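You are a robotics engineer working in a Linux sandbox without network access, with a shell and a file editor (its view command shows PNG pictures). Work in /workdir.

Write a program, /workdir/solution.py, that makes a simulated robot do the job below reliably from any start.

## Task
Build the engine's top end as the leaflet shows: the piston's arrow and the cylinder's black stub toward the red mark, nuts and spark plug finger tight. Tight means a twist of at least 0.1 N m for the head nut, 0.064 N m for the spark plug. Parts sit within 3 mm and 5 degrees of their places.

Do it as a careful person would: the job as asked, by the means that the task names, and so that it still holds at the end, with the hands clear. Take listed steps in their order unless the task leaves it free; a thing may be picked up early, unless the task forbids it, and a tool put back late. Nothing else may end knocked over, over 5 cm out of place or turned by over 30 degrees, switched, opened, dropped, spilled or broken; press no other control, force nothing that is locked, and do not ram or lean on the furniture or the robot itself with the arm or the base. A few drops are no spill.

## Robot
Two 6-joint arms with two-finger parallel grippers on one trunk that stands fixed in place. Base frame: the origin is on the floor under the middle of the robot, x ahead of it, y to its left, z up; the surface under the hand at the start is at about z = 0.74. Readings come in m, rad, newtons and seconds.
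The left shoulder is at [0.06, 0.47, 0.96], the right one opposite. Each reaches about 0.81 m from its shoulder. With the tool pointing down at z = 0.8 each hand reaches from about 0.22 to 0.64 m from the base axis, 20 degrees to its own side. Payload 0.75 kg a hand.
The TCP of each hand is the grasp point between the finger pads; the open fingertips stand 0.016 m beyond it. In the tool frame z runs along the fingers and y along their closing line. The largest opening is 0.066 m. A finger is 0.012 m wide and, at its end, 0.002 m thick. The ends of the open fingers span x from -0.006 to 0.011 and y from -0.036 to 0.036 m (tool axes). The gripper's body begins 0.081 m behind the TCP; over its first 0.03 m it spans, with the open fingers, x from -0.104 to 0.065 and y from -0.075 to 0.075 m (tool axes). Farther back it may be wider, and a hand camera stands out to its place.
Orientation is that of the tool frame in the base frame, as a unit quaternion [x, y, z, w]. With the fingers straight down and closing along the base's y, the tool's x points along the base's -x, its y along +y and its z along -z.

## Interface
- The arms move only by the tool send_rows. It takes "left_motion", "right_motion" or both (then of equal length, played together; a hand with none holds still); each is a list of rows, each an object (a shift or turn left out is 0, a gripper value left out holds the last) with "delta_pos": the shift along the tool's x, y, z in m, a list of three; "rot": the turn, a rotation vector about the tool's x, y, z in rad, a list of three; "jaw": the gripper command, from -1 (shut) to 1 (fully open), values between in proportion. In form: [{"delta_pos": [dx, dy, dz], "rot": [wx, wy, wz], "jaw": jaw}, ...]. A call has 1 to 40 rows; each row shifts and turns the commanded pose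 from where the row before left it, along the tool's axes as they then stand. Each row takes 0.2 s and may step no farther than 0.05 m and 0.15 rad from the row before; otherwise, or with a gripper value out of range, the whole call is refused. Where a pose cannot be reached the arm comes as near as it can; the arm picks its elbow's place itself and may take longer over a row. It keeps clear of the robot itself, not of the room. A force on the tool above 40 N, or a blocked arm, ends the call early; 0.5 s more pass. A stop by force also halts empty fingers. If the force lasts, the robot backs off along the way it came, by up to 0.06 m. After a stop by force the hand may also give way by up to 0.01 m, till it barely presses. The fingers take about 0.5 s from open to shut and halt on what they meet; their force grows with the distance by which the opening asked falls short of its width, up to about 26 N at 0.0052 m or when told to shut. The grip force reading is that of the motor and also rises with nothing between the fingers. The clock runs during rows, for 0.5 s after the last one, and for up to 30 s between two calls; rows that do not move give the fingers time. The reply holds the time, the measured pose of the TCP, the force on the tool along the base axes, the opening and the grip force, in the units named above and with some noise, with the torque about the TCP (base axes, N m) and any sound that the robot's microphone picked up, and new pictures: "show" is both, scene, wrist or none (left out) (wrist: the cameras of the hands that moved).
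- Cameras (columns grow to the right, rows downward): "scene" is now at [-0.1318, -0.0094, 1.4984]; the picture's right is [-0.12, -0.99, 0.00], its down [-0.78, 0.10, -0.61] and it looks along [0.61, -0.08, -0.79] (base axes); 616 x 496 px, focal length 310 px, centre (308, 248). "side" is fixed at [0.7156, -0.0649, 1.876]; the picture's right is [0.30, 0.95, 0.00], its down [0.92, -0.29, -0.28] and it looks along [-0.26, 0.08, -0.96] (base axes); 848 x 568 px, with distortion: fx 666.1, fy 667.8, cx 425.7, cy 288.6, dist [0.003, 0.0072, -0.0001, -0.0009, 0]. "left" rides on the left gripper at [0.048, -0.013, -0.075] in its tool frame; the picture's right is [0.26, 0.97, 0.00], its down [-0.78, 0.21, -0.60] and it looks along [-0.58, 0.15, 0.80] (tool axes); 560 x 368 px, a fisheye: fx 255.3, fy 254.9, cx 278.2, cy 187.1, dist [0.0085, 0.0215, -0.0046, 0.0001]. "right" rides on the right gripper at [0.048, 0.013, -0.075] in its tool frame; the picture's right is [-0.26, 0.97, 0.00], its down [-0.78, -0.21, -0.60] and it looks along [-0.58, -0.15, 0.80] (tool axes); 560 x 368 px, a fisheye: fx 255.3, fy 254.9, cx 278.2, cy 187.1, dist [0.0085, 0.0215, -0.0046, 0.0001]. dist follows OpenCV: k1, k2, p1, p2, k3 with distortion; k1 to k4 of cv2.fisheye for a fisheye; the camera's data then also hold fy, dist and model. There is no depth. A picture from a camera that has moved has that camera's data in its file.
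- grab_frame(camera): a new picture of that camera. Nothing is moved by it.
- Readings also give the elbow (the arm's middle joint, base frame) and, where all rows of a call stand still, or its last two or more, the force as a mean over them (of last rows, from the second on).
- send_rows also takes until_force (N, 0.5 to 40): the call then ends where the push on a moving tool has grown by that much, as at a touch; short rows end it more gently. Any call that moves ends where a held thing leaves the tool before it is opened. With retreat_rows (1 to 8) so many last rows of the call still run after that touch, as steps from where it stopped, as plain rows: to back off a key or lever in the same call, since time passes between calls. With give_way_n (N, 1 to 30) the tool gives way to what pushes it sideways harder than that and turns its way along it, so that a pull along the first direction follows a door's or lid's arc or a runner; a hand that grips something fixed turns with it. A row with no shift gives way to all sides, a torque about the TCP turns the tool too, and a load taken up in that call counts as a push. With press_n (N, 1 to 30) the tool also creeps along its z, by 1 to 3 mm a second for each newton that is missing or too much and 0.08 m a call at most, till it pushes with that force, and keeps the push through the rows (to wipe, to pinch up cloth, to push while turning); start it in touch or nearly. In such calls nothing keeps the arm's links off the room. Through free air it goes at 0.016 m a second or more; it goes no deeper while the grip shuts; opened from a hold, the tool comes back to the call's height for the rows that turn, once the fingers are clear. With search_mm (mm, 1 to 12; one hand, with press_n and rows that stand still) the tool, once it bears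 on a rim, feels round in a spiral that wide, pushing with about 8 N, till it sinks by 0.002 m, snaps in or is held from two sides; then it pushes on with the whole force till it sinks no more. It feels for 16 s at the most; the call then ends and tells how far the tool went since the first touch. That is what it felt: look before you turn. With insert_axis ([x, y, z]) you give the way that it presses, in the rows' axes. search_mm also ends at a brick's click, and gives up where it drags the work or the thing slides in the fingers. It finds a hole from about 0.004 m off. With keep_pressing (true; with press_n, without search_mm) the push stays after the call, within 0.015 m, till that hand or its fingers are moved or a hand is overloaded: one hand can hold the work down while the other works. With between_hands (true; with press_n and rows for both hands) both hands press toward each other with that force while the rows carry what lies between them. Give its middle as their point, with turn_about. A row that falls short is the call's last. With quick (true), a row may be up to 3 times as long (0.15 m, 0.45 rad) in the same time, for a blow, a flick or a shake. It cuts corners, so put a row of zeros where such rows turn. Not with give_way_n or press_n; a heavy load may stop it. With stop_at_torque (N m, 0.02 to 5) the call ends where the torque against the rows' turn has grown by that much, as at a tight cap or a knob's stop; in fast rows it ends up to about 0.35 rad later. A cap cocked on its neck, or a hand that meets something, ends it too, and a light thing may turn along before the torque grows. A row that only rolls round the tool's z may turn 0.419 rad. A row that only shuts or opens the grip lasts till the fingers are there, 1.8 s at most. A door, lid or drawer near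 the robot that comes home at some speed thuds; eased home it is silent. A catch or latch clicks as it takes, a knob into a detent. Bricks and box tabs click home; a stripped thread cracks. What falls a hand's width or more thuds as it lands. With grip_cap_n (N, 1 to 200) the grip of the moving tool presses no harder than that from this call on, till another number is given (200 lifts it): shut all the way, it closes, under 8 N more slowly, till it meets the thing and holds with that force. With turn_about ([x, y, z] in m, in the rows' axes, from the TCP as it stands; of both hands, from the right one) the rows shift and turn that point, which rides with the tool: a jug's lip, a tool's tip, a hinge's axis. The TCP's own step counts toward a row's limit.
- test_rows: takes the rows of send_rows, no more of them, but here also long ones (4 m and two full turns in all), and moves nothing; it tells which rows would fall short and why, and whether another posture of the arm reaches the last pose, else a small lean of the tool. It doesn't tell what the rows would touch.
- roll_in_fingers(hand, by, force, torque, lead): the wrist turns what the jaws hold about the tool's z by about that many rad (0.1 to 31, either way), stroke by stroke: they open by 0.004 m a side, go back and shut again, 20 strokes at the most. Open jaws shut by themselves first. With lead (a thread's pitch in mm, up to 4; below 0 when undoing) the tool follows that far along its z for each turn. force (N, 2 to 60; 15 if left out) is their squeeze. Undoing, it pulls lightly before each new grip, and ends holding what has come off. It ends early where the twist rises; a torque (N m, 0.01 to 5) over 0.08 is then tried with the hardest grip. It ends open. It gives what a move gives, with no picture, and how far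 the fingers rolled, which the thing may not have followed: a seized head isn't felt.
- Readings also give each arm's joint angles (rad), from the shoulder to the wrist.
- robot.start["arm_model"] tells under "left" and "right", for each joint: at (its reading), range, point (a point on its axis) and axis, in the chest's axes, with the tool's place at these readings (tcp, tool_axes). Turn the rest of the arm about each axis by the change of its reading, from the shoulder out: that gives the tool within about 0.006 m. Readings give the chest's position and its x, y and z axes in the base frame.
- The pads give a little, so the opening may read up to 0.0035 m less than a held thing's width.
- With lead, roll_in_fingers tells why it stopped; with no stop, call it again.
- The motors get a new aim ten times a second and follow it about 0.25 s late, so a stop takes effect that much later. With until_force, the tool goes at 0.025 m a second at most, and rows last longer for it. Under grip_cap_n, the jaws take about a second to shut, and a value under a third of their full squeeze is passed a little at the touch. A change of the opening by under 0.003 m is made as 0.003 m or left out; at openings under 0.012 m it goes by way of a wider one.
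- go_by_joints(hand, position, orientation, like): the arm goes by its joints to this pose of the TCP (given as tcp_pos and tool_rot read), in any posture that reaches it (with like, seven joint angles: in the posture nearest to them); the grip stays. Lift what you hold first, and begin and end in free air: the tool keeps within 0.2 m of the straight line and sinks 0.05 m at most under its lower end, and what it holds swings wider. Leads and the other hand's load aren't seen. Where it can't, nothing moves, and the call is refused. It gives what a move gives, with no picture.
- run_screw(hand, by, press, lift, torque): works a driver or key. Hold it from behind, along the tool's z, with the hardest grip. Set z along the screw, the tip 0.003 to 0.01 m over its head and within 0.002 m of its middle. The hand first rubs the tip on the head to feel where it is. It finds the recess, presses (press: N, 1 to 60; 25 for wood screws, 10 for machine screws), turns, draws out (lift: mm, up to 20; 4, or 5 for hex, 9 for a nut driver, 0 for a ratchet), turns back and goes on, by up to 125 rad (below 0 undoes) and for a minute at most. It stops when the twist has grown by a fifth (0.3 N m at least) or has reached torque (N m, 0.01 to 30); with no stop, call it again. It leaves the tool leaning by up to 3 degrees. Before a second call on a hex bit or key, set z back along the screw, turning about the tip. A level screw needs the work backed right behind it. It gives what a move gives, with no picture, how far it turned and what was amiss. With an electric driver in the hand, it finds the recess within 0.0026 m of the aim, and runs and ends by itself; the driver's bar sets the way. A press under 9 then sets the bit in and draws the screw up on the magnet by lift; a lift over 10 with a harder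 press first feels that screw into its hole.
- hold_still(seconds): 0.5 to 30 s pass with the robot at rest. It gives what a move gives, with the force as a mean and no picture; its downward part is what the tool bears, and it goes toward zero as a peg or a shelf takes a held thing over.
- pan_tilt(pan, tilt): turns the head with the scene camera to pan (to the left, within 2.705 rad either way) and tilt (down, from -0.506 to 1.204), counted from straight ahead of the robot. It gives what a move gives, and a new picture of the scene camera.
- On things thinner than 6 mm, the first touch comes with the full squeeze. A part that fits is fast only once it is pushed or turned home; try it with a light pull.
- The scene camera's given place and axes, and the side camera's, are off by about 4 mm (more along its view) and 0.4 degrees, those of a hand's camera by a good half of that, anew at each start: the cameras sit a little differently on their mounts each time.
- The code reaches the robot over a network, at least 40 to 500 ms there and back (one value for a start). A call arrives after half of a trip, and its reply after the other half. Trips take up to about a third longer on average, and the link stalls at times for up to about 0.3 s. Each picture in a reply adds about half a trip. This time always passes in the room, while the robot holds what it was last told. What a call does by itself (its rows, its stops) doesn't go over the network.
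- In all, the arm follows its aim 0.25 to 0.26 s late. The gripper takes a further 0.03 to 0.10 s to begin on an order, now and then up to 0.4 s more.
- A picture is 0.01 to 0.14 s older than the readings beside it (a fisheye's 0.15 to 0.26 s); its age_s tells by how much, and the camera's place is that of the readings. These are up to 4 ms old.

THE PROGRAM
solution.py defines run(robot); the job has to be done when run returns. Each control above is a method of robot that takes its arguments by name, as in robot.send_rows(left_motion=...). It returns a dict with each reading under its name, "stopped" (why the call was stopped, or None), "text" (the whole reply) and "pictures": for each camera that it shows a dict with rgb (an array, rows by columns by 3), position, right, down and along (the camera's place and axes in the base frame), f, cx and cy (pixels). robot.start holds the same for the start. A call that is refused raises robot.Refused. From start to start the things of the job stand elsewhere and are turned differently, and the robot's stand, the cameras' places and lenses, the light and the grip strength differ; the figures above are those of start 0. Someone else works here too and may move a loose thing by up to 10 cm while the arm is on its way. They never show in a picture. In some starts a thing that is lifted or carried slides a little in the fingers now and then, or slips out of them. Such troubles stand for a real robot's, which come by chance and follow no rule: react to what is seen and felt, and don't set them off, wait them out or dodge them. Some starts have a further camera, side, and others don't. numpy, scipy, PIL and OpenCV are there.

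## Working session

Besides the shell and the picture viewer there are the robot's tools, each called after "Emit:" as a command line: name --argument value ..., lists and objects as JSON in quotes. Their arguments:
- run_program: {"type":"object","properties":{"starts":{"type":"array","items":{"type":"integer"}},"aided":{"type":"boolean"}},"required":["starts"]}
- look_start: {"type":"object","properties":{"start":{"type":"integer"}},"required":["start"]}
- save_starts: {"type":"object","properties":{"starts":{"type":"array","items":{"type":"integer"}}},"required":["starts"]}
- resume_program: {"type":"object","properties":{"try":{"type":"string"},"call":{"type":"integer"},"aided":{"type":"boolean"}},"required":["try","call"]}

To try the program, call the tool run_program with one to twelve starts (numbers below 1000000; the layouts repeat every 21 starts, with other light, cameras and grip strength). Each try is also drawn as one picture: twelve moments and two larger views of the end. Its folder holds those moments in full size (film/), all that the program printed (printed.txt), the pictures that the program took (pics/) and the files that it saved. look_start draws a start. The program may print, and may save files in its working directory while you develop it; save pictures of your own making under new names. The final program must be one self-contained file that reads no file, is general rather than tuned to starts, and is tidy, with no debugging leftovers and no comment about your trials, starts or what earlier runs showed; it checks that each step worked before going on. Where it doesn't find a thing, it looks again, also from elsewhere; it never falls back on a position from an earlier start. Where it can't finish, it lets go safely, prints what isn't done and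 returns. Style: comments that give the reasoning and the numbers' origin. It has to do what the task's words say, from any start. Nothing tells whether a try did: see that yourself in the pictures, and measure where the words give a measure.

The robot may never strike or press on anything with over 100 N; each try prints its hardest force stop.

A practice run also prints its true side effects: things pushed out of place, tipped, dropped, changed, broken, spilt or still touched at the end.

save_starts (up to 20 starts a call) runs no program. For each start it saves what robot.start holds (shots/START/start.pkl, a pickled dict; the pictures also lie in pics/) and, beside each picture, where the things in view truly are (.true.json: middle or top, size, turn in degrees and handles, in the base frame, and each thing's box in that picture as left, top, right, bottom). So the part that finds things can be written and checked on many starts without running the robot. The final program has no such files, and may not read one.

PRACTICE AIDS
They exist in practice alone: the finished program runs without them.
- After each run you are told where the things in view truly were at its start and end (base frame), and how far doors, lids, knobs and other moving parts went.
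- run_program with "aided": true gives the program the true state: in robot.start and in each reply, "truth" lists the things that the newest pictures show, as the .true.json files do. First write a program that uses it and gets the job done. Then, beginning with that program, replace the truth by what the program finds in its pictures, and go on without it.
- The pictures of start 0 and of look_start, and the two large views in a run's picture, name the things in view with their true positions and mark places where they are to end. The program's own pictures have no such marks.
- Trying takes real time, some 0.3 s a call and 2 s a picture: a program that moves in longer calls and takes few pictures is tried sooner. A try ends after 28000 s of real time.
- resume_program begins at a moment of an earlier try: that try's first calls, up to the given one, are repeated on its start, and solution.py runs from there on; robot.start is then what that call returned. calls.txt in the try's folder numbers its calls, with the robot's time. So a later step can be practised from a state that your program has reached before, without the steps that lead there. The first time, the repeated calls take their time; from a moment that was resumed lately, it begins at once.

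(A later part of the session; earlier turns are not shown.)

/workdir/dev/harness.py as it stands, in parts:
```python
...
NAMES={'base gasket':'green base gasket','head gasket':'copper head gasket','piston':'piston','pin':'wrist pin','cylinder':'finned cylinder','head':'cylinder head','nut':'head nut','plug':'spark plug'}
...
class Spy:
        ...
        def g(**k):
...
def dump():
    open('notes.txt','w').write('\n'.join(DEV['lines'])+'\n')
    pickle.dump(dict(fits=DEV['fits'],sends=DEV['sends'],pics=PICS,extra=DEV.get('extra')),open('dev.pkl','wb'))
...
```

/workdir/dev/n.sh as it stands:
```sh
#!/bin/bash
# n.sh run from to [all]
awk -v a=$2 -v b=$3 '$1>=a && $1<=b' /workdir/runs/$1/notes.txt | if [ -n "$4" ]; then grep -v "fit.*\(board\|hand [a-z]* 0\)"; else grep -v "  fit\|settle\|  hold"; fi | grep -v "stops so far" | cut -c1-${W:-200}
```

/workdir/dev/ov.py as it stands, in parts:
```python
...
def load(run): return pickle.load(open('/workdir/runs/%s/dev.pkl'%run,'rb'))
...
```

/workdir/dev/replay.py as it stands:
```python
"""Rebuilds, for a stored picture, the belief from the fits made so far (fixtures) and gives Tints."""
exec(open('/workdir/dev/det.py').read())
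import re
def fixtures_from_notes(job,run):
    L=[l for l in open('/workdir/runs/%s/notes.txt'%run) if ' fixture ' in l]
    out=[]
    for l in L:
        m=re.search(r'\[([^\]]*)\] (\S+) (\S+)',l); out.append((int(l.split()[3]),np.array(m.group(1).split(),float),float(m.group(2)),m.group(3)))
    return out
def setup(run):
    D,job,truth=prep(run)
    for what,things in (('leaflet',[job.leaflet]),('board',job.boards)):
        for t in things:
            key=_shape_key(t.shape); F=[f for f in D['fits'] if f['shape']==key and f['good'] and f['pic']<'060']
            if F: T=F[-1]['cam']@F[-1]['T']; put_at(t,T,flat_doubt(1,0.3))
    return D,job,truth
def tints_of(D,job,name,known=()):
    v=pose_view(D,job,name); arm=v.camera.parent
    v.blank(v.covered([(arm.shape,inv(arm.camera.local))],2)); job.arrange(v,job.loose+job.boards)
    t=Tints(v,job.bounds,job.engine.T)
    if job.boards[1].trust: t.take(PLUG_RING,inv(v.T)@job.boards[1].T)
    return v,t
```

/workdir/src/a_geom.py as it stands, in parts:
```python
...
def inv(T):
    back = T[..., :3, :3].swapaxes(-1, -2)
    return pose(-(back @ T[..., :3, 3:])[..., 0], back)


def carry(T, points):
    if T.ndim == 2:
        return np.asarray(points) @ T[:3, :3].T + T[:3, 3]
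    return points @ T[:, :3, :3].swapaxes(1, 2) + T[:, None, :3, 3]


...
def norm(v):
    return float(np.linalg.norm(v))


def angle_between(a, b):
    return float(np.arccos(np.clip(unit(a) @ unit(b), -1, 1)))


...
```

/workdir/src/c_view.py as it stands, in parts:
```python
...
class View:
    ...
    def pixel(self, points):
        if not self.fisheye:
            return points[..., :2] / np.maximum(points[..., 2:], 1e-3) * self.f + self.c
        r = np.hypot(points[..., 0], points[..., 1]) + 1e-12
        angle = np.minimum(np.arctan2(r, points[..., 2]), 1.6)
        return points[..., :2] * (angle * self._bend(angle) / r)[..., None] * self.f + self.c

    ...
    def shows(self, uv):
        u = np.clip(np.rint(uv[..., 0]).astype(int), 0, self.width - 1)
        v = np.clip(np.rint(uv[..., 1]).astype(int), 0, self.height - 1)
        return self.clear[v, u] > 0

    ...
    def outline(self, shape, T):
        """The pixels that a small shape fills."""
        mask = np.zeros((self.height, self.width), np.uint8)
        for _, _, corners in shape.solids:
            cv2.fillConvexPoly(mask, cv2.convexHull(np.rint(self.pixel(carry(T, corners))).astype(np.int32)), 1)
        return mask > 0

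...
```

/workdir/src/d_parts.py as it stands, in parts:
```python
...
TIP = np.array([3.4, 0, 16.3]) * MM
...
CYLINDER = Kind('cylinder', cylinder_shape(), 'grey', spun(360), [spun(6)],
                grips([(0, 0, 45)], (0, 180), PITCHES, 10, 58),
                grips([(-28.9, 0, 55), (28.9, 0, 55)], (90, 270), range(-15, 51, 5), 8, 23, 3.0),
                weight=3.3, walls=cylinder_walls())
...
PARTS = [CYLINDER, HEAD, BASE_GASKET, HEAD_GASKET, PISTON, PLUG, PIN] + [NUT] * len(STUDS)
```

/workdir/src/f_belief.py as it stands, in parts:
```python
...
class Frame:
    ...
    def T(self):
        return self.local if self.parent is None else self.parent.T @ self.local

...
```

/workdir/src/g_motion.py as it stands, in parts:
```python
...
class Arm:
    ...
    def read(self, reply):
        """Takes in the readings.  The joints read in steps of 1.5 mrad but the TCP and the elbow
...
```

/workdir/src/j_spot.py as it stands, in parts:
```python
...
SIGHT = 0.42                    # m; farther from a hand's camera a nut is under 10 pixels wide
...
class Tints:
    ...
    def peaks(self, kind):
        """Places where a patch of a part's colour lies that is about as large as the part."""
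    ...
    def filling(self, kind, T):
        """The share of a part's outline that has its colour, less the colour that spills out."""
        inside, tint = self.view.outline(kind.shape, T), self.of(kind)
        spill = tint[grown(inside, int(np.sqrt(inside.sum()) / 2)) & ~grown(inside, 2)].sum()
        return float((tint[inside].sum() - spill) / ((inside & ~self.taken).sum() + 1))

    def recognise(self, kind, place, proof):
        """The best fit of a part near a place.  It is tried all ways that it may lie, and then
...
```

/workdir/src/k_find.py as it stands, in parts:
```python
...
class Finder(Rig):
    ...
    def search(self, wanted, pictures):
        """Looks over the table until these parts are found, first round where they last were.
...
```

View /workdir/view/a.png

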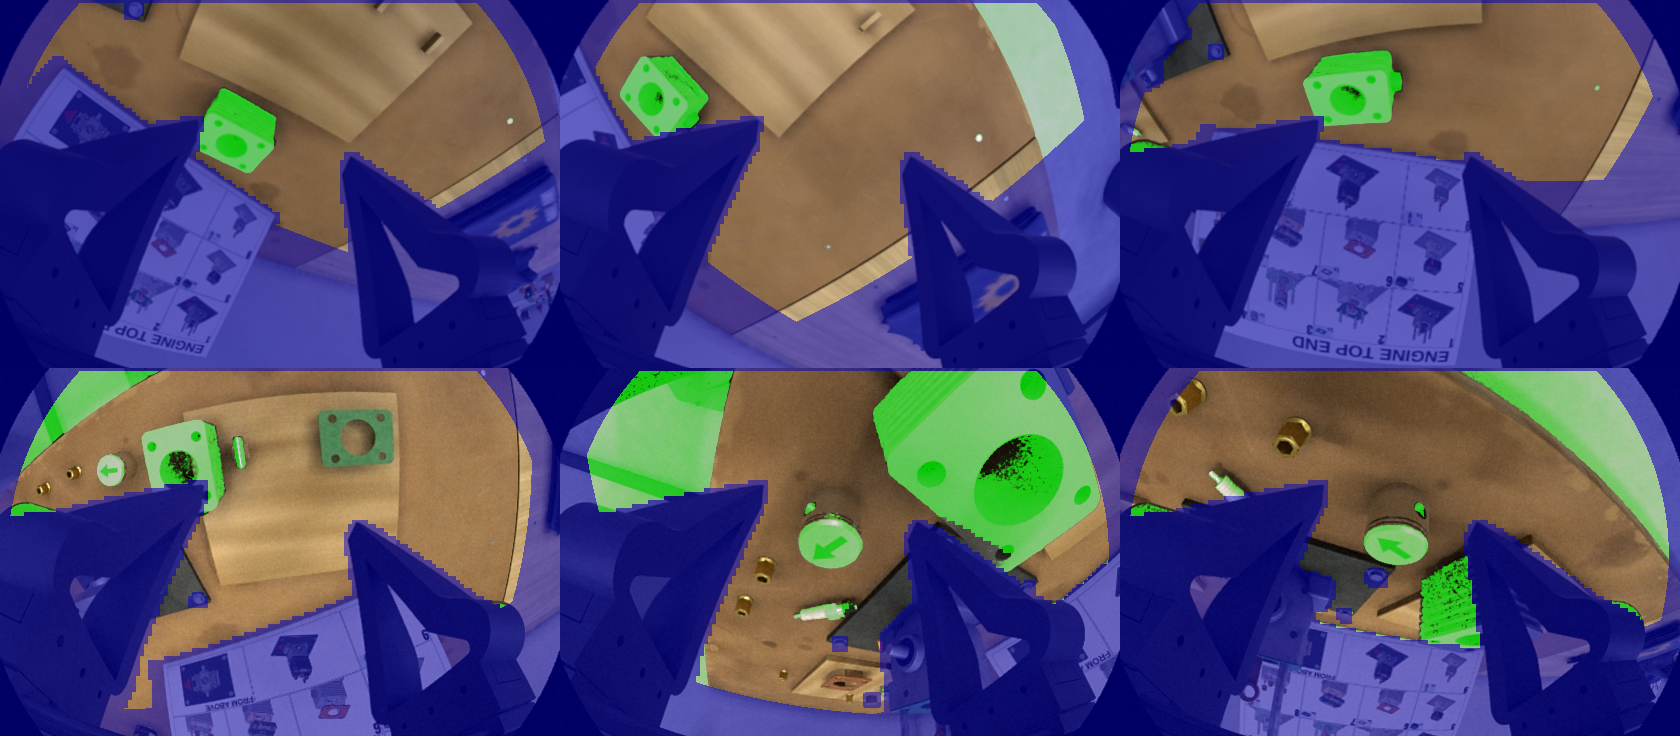

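```bash
cd /workdir; cat > dev/bench.py <<'E'
exec(open('/workdir/dev/replay.py').read())
from multiprocessing import Pool
KINDS={k.name:k for k in PARTS}
def feats(t,kind,f):
    if not f.count: return None
    v=t.view; sh=kind.shape; o=v.outline(sh,f.T)
    return dict(score=f.score,count=f.count,fill=t.filling(kind,f.T),shown=v.shows(v.pixel(carry(f.T,sh.corners))).mean(),taken=t.taken[o].mean() if o.any() else 1,dist=norm(f.T[:3,3]),T=v.T@f.T,mid=carry(v.T@f.T,sh.middle if kind is not CYLINDER else np.array([0,0,0.027])))
def work(run):
    D,job,_=setup(run); out=[]
    L=open('/workdir/runs/%s/notes.txt'%run).read().split('\n')
    end=int([l for l in L if 'SNAP s1' in l][0].split()[0])
    first=sorted({f['pic'] for f in D['fits'] if f['what']=='board' and 'scene' not in f['pic'] and int(f['pic'][:3])<=end})
    insp=[(l.split()[3],' '.join(l.split()[4:6]) if l.split()[5]=='gasket' else l.split()[4]) for l in L if ' inspect ' in l]
    truth=lambda n:[f for f in D['fits'] if f['pic']==n][-1]['truth']
    for n in first:
        v,t=tints_of(D,job,n)
        for kind in KINDS.values():
            for p in t.peaks(kind):
                if norm(p-v.T[:3,3])<SIGHT:
                    r=feats(t,kind,t.recognise(kind,p,0))
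                    if r: out.append(dict(r,run=run,pic=n,kind=kind.name,mode='first',truth=truth(n)))
    for n,k in insp:
        v,t=tints_of(D,job,n); kind=KINDS[k]
        c=[np.array(x['centre']) for x in truth(n) if x['name']==NAMES[k]]
        if not c: continue
        c=min(c,key=lambda c:angle_between(c-v.T[:3,3],v.T[:3,:3]@(inv(v.camera.local)[:3,:3]@(TIP-v.camera.local[:3,3]))))
        r=feats(t,kind,t.recognise(kind,c+[0.003,0.001,0],0))
        if r: out.append(dict(r,run=run,pic=n,kind=k,mode='inspect',truth=truth(n)))
    print(run,len(out),flush=True); return out
if __name__=='__main__':
    runs=[os.path.basename(r) for r in sorted(glob.glob('/workdir/runs/025_*')+glob.glob('/workdir/runs/018_*'))]
    with Pool(2) as p: res=sum(p.map(work,runs,1),[])
    pickle.dump(res,open('/workdir/dev/bench.pkl','wb'))
E
OMP_NUM_THREADS=1 nohup python dev/bench.py > /tmp/bench.log 2>&1 &
W=200 dev/n.sh 025_start75 405 422 all | head -30; echo; W=200 dev/n.sh 025_start83 318 342 all | grep -v "engine\|settle" | head -40
```

```text
 407 1220   fit 407_right head gasket 0.68 n407 s1.0  [0.5 -0.1 0.2 0.8 0.2 -0.1]
 407 1220   hold [0.681 0.681]  [0.5 -0.1 0.2 0.8 0.2 -0.1]
 407 1220 bring head gasket 0.4129
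 410 1231   fit 410_right engine 0.87 n81 s0.8  [0.3 0.2 -0.1 0.0 -0.0 0.2]
 410 1231   fit 410_left engine 0.64 n158 s1.9  [-0.6 -0.4 -0.1 -0.1 -0.1 0.1]
 410 1231   fit 410_right head gasket 0.77 n407 s1.0  [0.5 -0.1 0.2 0.8 0.1 -0.0]
 410 1231   fit 410_left head gasket 0.93 n31 s1.5  [-0.1 -0.0 -0.4 -0.2 0.2 0.0]
 410 1231   hold [0.83  0.83  0.831]  [0.5 -0.1 0.1 0.6 0.3 -0.0]
 413 1245 STOPPED stopped in row 11 (right hand): the held thing left the tool; the comm [-3.0, 1.8, -0.5] [-4.0, -2.9, -3.0]
 413 1245 TROUBLE the head gasket has slipped out
 415 1248   fit 415_right engine 0.85 n120 s1.0  [-0.5 -0.0 0.2 0.0 0.1 -0.1]
 415 1248   fit 415_left engine 0.72 n139 s1.3  [-0.2 -0.3 0.1 0.1 0.0 -0.0]
 415 1248   colour 415_right 0 0
 415 1248   colour 415_left 0 0
 419 1261   fit 419_right engine 0.74 n233 s1.1  [0.8 0.2 -0.1 0.0 -0.2 -0.0]
 419 1261   colour 419_right 0 0
 421 1267   fit 421_right engine 0.71 n189 s1.7  [-0.3 0.3 0.7 0.2 -0.1 -0.1]
 421 1267   colour 421_right 0 0

 319  834   fit 319_right plug 0.60 n66 s1.4  [-0.7 0.5 -0.1 0.5 1.1 0.0]
 319  834   fit 319_right nut 0.57 n66 s1.0  [-0.2 0.0 0.1 0.2 1.0 0.6]
 319  834   fit 319_right nut 0.63 n67 s1.7  [0.0 0.5 0.1 1.6 0.7 -1.0]
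 319  834   inspect 319_right head gasket 0.79 True [0.766 0.205]
 321  840   fit 321_right plug 0.62 n48 s0.5  [0.2 -0.2 0.2 -0.0 -0.1 -0.3]
 321  840   fit 321_right nut 0.55 n51 s1.0  [0.1 -0.1 -0.3 0.2 0.1 0.0]
 321  840   inspect 321_right head gasket 0.73 True [0.962 0.213]
 321  840   fit 321_right head gasket 0.73 n226 s2.1  [0.5 -0.5 -0.2 -0.1 0.1 0.1]
 321  840 plan head gasket direct 1.33 0.7849 [inf, 0.2] -> 1.33 right False TRUE [163. -34.  23.] yaw -90.0/90 tilt 0/1 est-true [-5.4 -5.5  0.2]
 325  848   fit 325_right head gasket 0.89 n303 s1.0  [0.2 0.4 0.3 0.2 -0.0 0.0]
 328  854   fit 328_right head gasket 0.89 n359 s0.9  [-0.0 0.1 0.2 0.1 -0.1 -0.0]
 331  859 grip head gasket right at[ 2. -0. -3.] az180 p-35 width 0.0574 off [-0.4 -0.4 -0.6 0.1 0.4 0.3] [0.1 0.3 -0.4 -0.0 0.4 0.1] TRUE [163. -34.  23.] yaw -90.0/90 tilt 0/0 est-true [-5.4 -5.5  0
 334  864   fit 334_right head gasket 0.80 n405 s0.6  [0.3 -0.1 0.2 -0.1 -0.2 0.3]
 334  864   hold [0.797 0.797]  [0.3 -0.0 0.2 -0.1 -0.2 0.3]
 334  864 bring head gasket 0.7563
 335  870 STOPPED stopped in row 14 (right hand): the held thing left the tool; the comm [5.2, -0.8, 5.2] [-2.4, -1.2, -0.3]
 335  870 TROUBLE the head gasket has slipped out
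 336  871 STOPPED stopped in row 1 (right hand): the held thing left the tool; the comma [5.4, -0.8, 4.3] [-2.9, -1.5, -0.6]
 336  871   colour 336_right 0 0
 336  871   colour 336_left 0 0
 339  878   colour 339_right 0 0
 341  884   colour 341_right 0 0
```

```bash
cd /workdir; cat > dev/slips.py <<'E'
import sys,glob,pickle,re,numpy as np
np.set_printoptions(precision=0,suppress=True)
for pat in sys.argv[1:]:
  for r in sorted(glob.glob('/workdir/runs/%s_*'%pat)):
    try: L=[l for l in open(r+'/notes.txt').read().split('\n') if l[:4].strip().isdigit()]
    except: continue
    D=None
    for i,l in enumerate(L):
        if 'slipped out' in l and 'TROUBLE' in l:
            D=D or pickle.load(open(r+'/dev.pkl','rb'))
            c,t=map(int,l.split()[:2]); g=[x for x in L[:i] if ' grip ' in x][-1]; gc,gt=map(int,g.split()[:2])
            side='left' if ' left ' in g else 'right'
            S=[s for s in D['sends'] if s['side']==side and gc<=s['call']<=c]
            f=[f for f in D['fits'] if f['what']=='engine' and f['good']][-1]; E=(f['cam']@f['T'])[:3,3]
            P=np.array([s['T'][:3,3] for s in S]); path=np.linalg.norm(np.diff(P,axis=0),axis=1).sum()
            name=l.split('the ')[1].split(' has')[0]
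            nxt=[x for x in L[i:] if 'TRUE' in x and (name in x or 'placed' in x)][:1]
            print(r[-11:],name,'dt',t-gt,'path %.0f'%(path*1e3),'at',(P[-1]-E)*1e3,'from',(P[0]-E)*1e3,'| w',re.search('width (\S+)',g).group(1),re.search(r'p-?\d+',g).group(0),'|',nxt and ' '.join(nxt[0].split()[2:3])+' '+nxt[0].split('TRUE')[1].split('est')[0])
E
python dev/slips.py 013 014 015 016 017 018 025; cat /tmp/bench.log
```

```text
/016_start0 piston dt 8 path 162 at [ 46. 196. 129.] from [152. 134.  41.] | w 0.0345 p50 | spotted  [-184.   34.   27.] yaw -57.0/-56 tilt 0/12 
/016_start0 head dt 2 path 18 at [  93. -162.   51.] from [  95. -160.   34.] | w 0.0578 p30 | spotted  [164.  88.  21.] yaw -32.0/147 tilt 0/7 
016_start10 nut dt 10 path 164 at [  89. -187.  125.] from [ 123. -273.   22.] | w 0.0122 p90 | []
016_start20 piston dt 8 path 100 at [-151.  -50.  132.] from [-155.  -31.   39.] | w 0.0346 p55 | spotted  [ 52. -88.  17.] yaw 110.0/80 tilt 180/16 
018_start38 head gasket dt 9 path 306 at [  1. -49. 271.] from [  16. -192.   33.] | w 0.0575 p55 | spotted  [104.   2.  10.] yaw 101.0/102 tilt 178/1 
018_start41 cylinder dt 5 path 65 at [-171.  103.  115.] from [-156.  101.   53.] | w 0.0577 p45 | spotted  [-111. -147.   27.] yaw 170.0/170 tilt 0/0 
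018_start43 nut dt 39 path 585 at [ 18.  21. 219.] from [-161. -403.   25.] | w 0.0123 p30 | []
018_start45 piston dt 5 path 52 at [-118.  -33.   84.] from [-128.  -13.   39.] | w 0.0346 p60 | spotted  [  16. -124.   17.] yaw 47.0/48 tilt 0/13 
018_start45 piston dt 3 path 20 at [-124.  -24.   57.] from [-124.  -25.   38.] | w 0.0346 p60 | spotted  [  16. -126.   17.] yaw 44.0/44 tilt 0/6 
018_start50 head dt 4 path 56 at [-81.  25.  92.] from [-71.  12.  40.] | w 0.0206 p-35 | spotted  [ -25. -148.   10.] yaw 122.0/122 tilt 0/2 
018_start58 nut dt 49 path 537 at [ 19.  28. 207.] from [  23. -390.   25.] | w 0.0124 p10 | []
025_start70 cylinder dt 3 path 33 at [-155.  152.   80.] from [-157.  148.   47.] | w 0.0577 p-35 | spotted  [-150. -161.   27.] yaw -90.0/-91 tilt 0/0 
025_start71 head dt 11 path 127 at [-87.  15. 161.] from [-72.  11.  40.] | w 0.0209 p-35 | spotted  [ -41. -131.   11.] yaw 42.0/42 tilt 0/1 
025_start73 nut dt 104 path 314 at [ 21. -26. 209.] from [-99. -92.  26.] | w 0.0122 p10 | plan  [ 216. -168.    8.] yaw 50.0/20 tilt 0/0 
025_start75 head gasket dt 30 path 312 at [ -2.  -4. 192.] from [  14. -220.   37.] | w 0.0574 p-5 | []
025_start76 nut dt 159 path 568 at [ 22.  10. 196.] from [  -1. -386.   19.] | w 0.0122 p70 | []
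025_start80 piston dt 3 path 20 at [-132.  -38.   62.] from [-133.  -38.   42.] | w 0.0341 p5 | spotted  [  39. -134.   17.] yaw 18.0/14 tilt 0/19 
025_start81 head dt 11 path 135 at [147. -63. 159.] from [119. -44.  35.] | w 0.0208 p35 | spotted  [ 64. 132.  11.] yaw -98.0/82 tilt 0/4 
025_start81 head dt 5 path 47 at [125. -80.  67.] from [127. -69.  23.] | w 0.0578 p45 | spotted  [ 65. 130.  11.] yaw -96.0/84 tilt 0/1 
025_start81 nut dt 47 path 549 at [ 23. -28. 215.] from [-129. -460.   26.] | w 0.0122 p30 | plan  [133.  29.   7.] yaw -124.0/23 tilt 0/0 
025_start83 head gasket dt 11 path 268 at [  1. -14. 191.] from [ -41. -178.   32.] | w 0.0574 p-35 | []
018_start41 148/workdir/dev/slips.py:18: SyntaxWarning: invalid escape sequence '\S'
  print(r[-11:],name,'dt',t-gt,'path %.0f'%(path*1e3),'at',(P[-1]-E)*1e3,'from',(P[0]-E)*1e3,'| w',re.search('width (\S+)',g).group(1),re.search(r'p-?\d+',g).group(0),'|',nxt and ' '.join(nxt[0].split()[2:3])+' '+nxt[0].split('TRUE')[1].split('est')[0])
```

```bash
sleep 420; cat /tmp/bench.log
```

```text
018_start41 148
018_start38 174
018_start43 69
018_start45 84
018_start44 149
018_start49 93
018_start50 150
018_start51 116
018_start55 106
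018_start56 167
018_start58 142
018_start60 170
025_start63 147
025_start65 119
025_start66 83
025_start70 125
025_start71 199
025_start73 175
025_start75 144
025_start76 94
025_start80 112
025_start79 179
025_start83 124
025_start81 184
```

```bash
cd /workdir; sleep 3; cat > /tmp/an.py <<'E'
import pickle,numpy as np,collections
R=pickle.load(open('/workdir/dev/bench.pkl','rb'))
NAMES={'base gasket':'green base gasket','head gasket':'copper head gasket','piston':'piston','pin':'wrist pin','cylinder':'finned cylinder','head':'cylinder head','nut':'head nut','plug':'spark plug'}
for r in R:
    T=[t for t in r['truth'] if t['name'] in NAMES.values()]
    same=[t for t in T if t['name']==NAMES[r['kind']]]
    d=lambda t:np.linalg.norm((r['mid']-t['centre'])*[1,1,0.5])
    r['true']=bool(same) and min(map(d,same))<0.016
    o=min(T,key=d) if T else None
    r['on']=o['name'] if o and d(o)<0.05 else '-'
    r['merit']=r['score']+0.4*r['fill']
pickle.dump(R,open('/tmp/R.pkl','wb'))
P=lambda a:' '.join('%.2f'%x for x in np.percentile(a,[0,5,25,50])) if len(a) else ''
for k in NAMES:
  for mode in ('first','inspect'):
    A=[r for r in R if r['kind']==k and r['mode']==mode and r['dist']<0.42]
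    for lab,B in (('strict',[r for r in A if r['shown']==1 and r['taken']<0.3]),('partly',[r for r in A if 0.7<r['shown']<1 and r['taken']<0.3]),('rest',[r for r in A if r['shown']<=0.7 or r['taken']>=0.3])):
        t=[r['merit'] for r in B if r['true']]; f=sorted([(round(r['merit'],2),r['on'][-8:]) for r in B if not r['true']])[::-1]
        free=[x[0] for x in f if x[1]=='-']
        print('%-11s %-7s %-6s true n%3d %-20s| false n%3d'%(k,mode,lab,len(t),P(t),len(f)),' '.join('%.2f%s'%x for x in f[:3]),'| free',free[:3])
E
python /tmp/an.py | sed 's/np.float64(\([0-9.]*\))/\1/g'
```

```text
base gasket first   strict true n 43 0.97 1.00 1.03 1.06 | false n  0  | free []
base gasket first   partly true n 22 1.01 1.03 1.06 1.09 | false n  0  | free []
base gasket first   rest   true n 24 0.97 0.99 1.07 1.12 | false n  4 1.10e gasket 0.68e gasket 0.65e gasket | free []
base gasket inspect strict true n 48 0.97 1.02 1.05 1.07 | false n  0  | free []
base gasket inspect partly true n  2 1.08 1.08 1.08 1.09 | false n  0  | free []
base gasket inspect rest   true n  0                     | false n  0  | free []
head gasket first   strict true n 44 0.49 0.91 0.96 1.02 | false n  0  | free []
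head gasket first   partly true n 17 0.84 0.88 0.95 1.01 | false n  0  | free []
head gasket first   rest   true n 20 0.75 0.91 1.00 1.05 | false n  1 0.92d gasket | free []
head gasket inspect strict true n 41 0.88 0.91 1.00 1.05 | false n  0  | free []
head gasket inspect partly true n  4 1.01 1.02 1.05 1.07 | false n  0  | free []
head gasket inspect rest   true n  0                     | false n  0  | free []
piston      first   strict true n 74 0.68 0.71 0.79 0.85 | false n106 0.72der head 0.71der head 0.67der head | free [0.45, 0.23]
piston      first   partly true n  5 0.79 0.80 0.86 0.94 | false n 38 0.77der head 0.72der head 0.71der head | free [0.41, 0.36, 0.35]
piston      first   rest   true n 10 0.59 0.66 0.85 0.95 | false n210 1.11der head 1.10der head 1.09der head | free [0.89, 0.86, 0.85]
piston      inspect strict true n128 0.50 0.60 0.72 0.81 | false n  0  | free []
piston      inspect partly true n  2 0.58 0.59 0.66 0.74 | false n  0  | free []
piston      inspect rest   true n  2 -0.25 -0.21 -0.09 0.07| false n  0  | free []
pin         first   strict true n 52 0.70 0.80 0.93 0.99 | false n155 1.12ark plug 1.08ark plug 1.06ark plug | free [0.78, 0.77, 0.69]
pin         first   partly true n  1 0.98 0.98 0.98 0.98 | false n 10 1.08ark plug 1.01der head 0.82ark plug | free [0.65]
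pin         first   rest   true n 15 0.77 0.79 0.90 0.95 | false n176 1.32- 1.18ark plug 1.16ark plug | free [1.32, 1.07, 1.06]
pin         inspect strict true n 60 -0.06 0.19 0.87 0.95| false n  0  | free []
pin         inspect partly true n  0                     | false n  0  | free []
pin         inspect rest   true n  1 -13.74 -13.74 -13.74 -13.74| false n  0  | free []
cylinder    first   strict true n 27 1.08 1.09 1.14 1.20 | false n 60 0.72der head 0.71der head 0.70der head | free []
cylinder    first   partly true n 24 1.02 1.09 1.11 1.18 | false n 42 1.12cylinder 0.90der head 0.84der head | free [0.5, 0.48, 0.47]
cylinder    first   rest   true n 24 0.55 0.93 1.04 1.13 | false n146 1.18- 1.16- 1.15cylinder | free [1.18, 1.16, 1.15]
cylinder    inspect strict true n 98 0.78 0.88 1.06 1.13 | false n  0  | free []
cylinder    inspect partly true n 63 0.96 1.03 1.09 1.13 | false n  0  | free []
cylinder    inspect rest   true n  1 1.04 1.04 1.04 1.04 | false n  0  | free []
head        first   strict true n 41 0.73 0.78 0.97 1.02 | false n 82 0.71d gasket 0.59cylinder 0.50cylinder | free [0.14, 0.04]
head        first   partly true n 26 0.62 0.68 0.97 1.05 | false n 54 0.61cylinder 0.57d gasket 0.56cylinder | free [0.36, 0.34, 0.31]
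head        first   rest   true n 14 0.65 0.68 0.86 1.03 | false n137 0.84- 0.81cylinder 0.80cylinder | free [0.84, 0.72, 0.69]
head        inspect strict true n 95 0.59 0.63 0.67 0.81 | false n  0  | free []
head        inspect partly true n  1 1.22 1.22 1.22 1.22 | false n  0  | free []
head        inspect rest   true n  7 0.99 1.00 1.03 1.07 | false n  0  | free []
nut         first   strict true n263 0.61 0.69 0.77 0.83 | false n 70 0.84head nut 0.80head nut 0.77head nut | free []
nut         first   partly true n  8 0.68 0.73 0.85 0.91 | false n  3 0.57e gasket 0.52e gasket 0.48e gasket | free []
nut         first   rest   true n 15 0.66 0.73 0.80 0.84 | false n  2 0.78e gasket 0.38e gasket | free []
nut         inspect strict true n155 0.60 0.81 0.89 0.94 | false n  0  | free []
nut         inspect partly true n  1 1.03 1.03 1.03 1.03 | false n  0  | free []
nut         inspect rest   true n  8 0.84 0.84 0.90 0.94 | false n  0  | free []
plug        first   strict true n 52 0.64 0.68 0.81 0.86 | false n137 0.80ark plug 0.78ark plug 0.71piston | free [0.55, 0.51, 0.44]
plug        first   partly true n 17 0.81 0.82 0.86 0.92 | false n 39 0.72ark plug 0.71piston 0.61piston | free [0.56, 0.55, 0.53]
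plug        first   rest   true n  9 0.69 0.71 0.76 0.90 | false n135 0.90der head 0.88rist pin 0.85der head | free [0.78, 0.75, 0.72]
plug        inspect strict true n 31 0.72 0.78 0.85 0.91 | false n  0  | free []
plug        inspect partly true n  0                     | false n  0  | free []
plug        inspect rest   true n  0                     | false n  0  | free []
```

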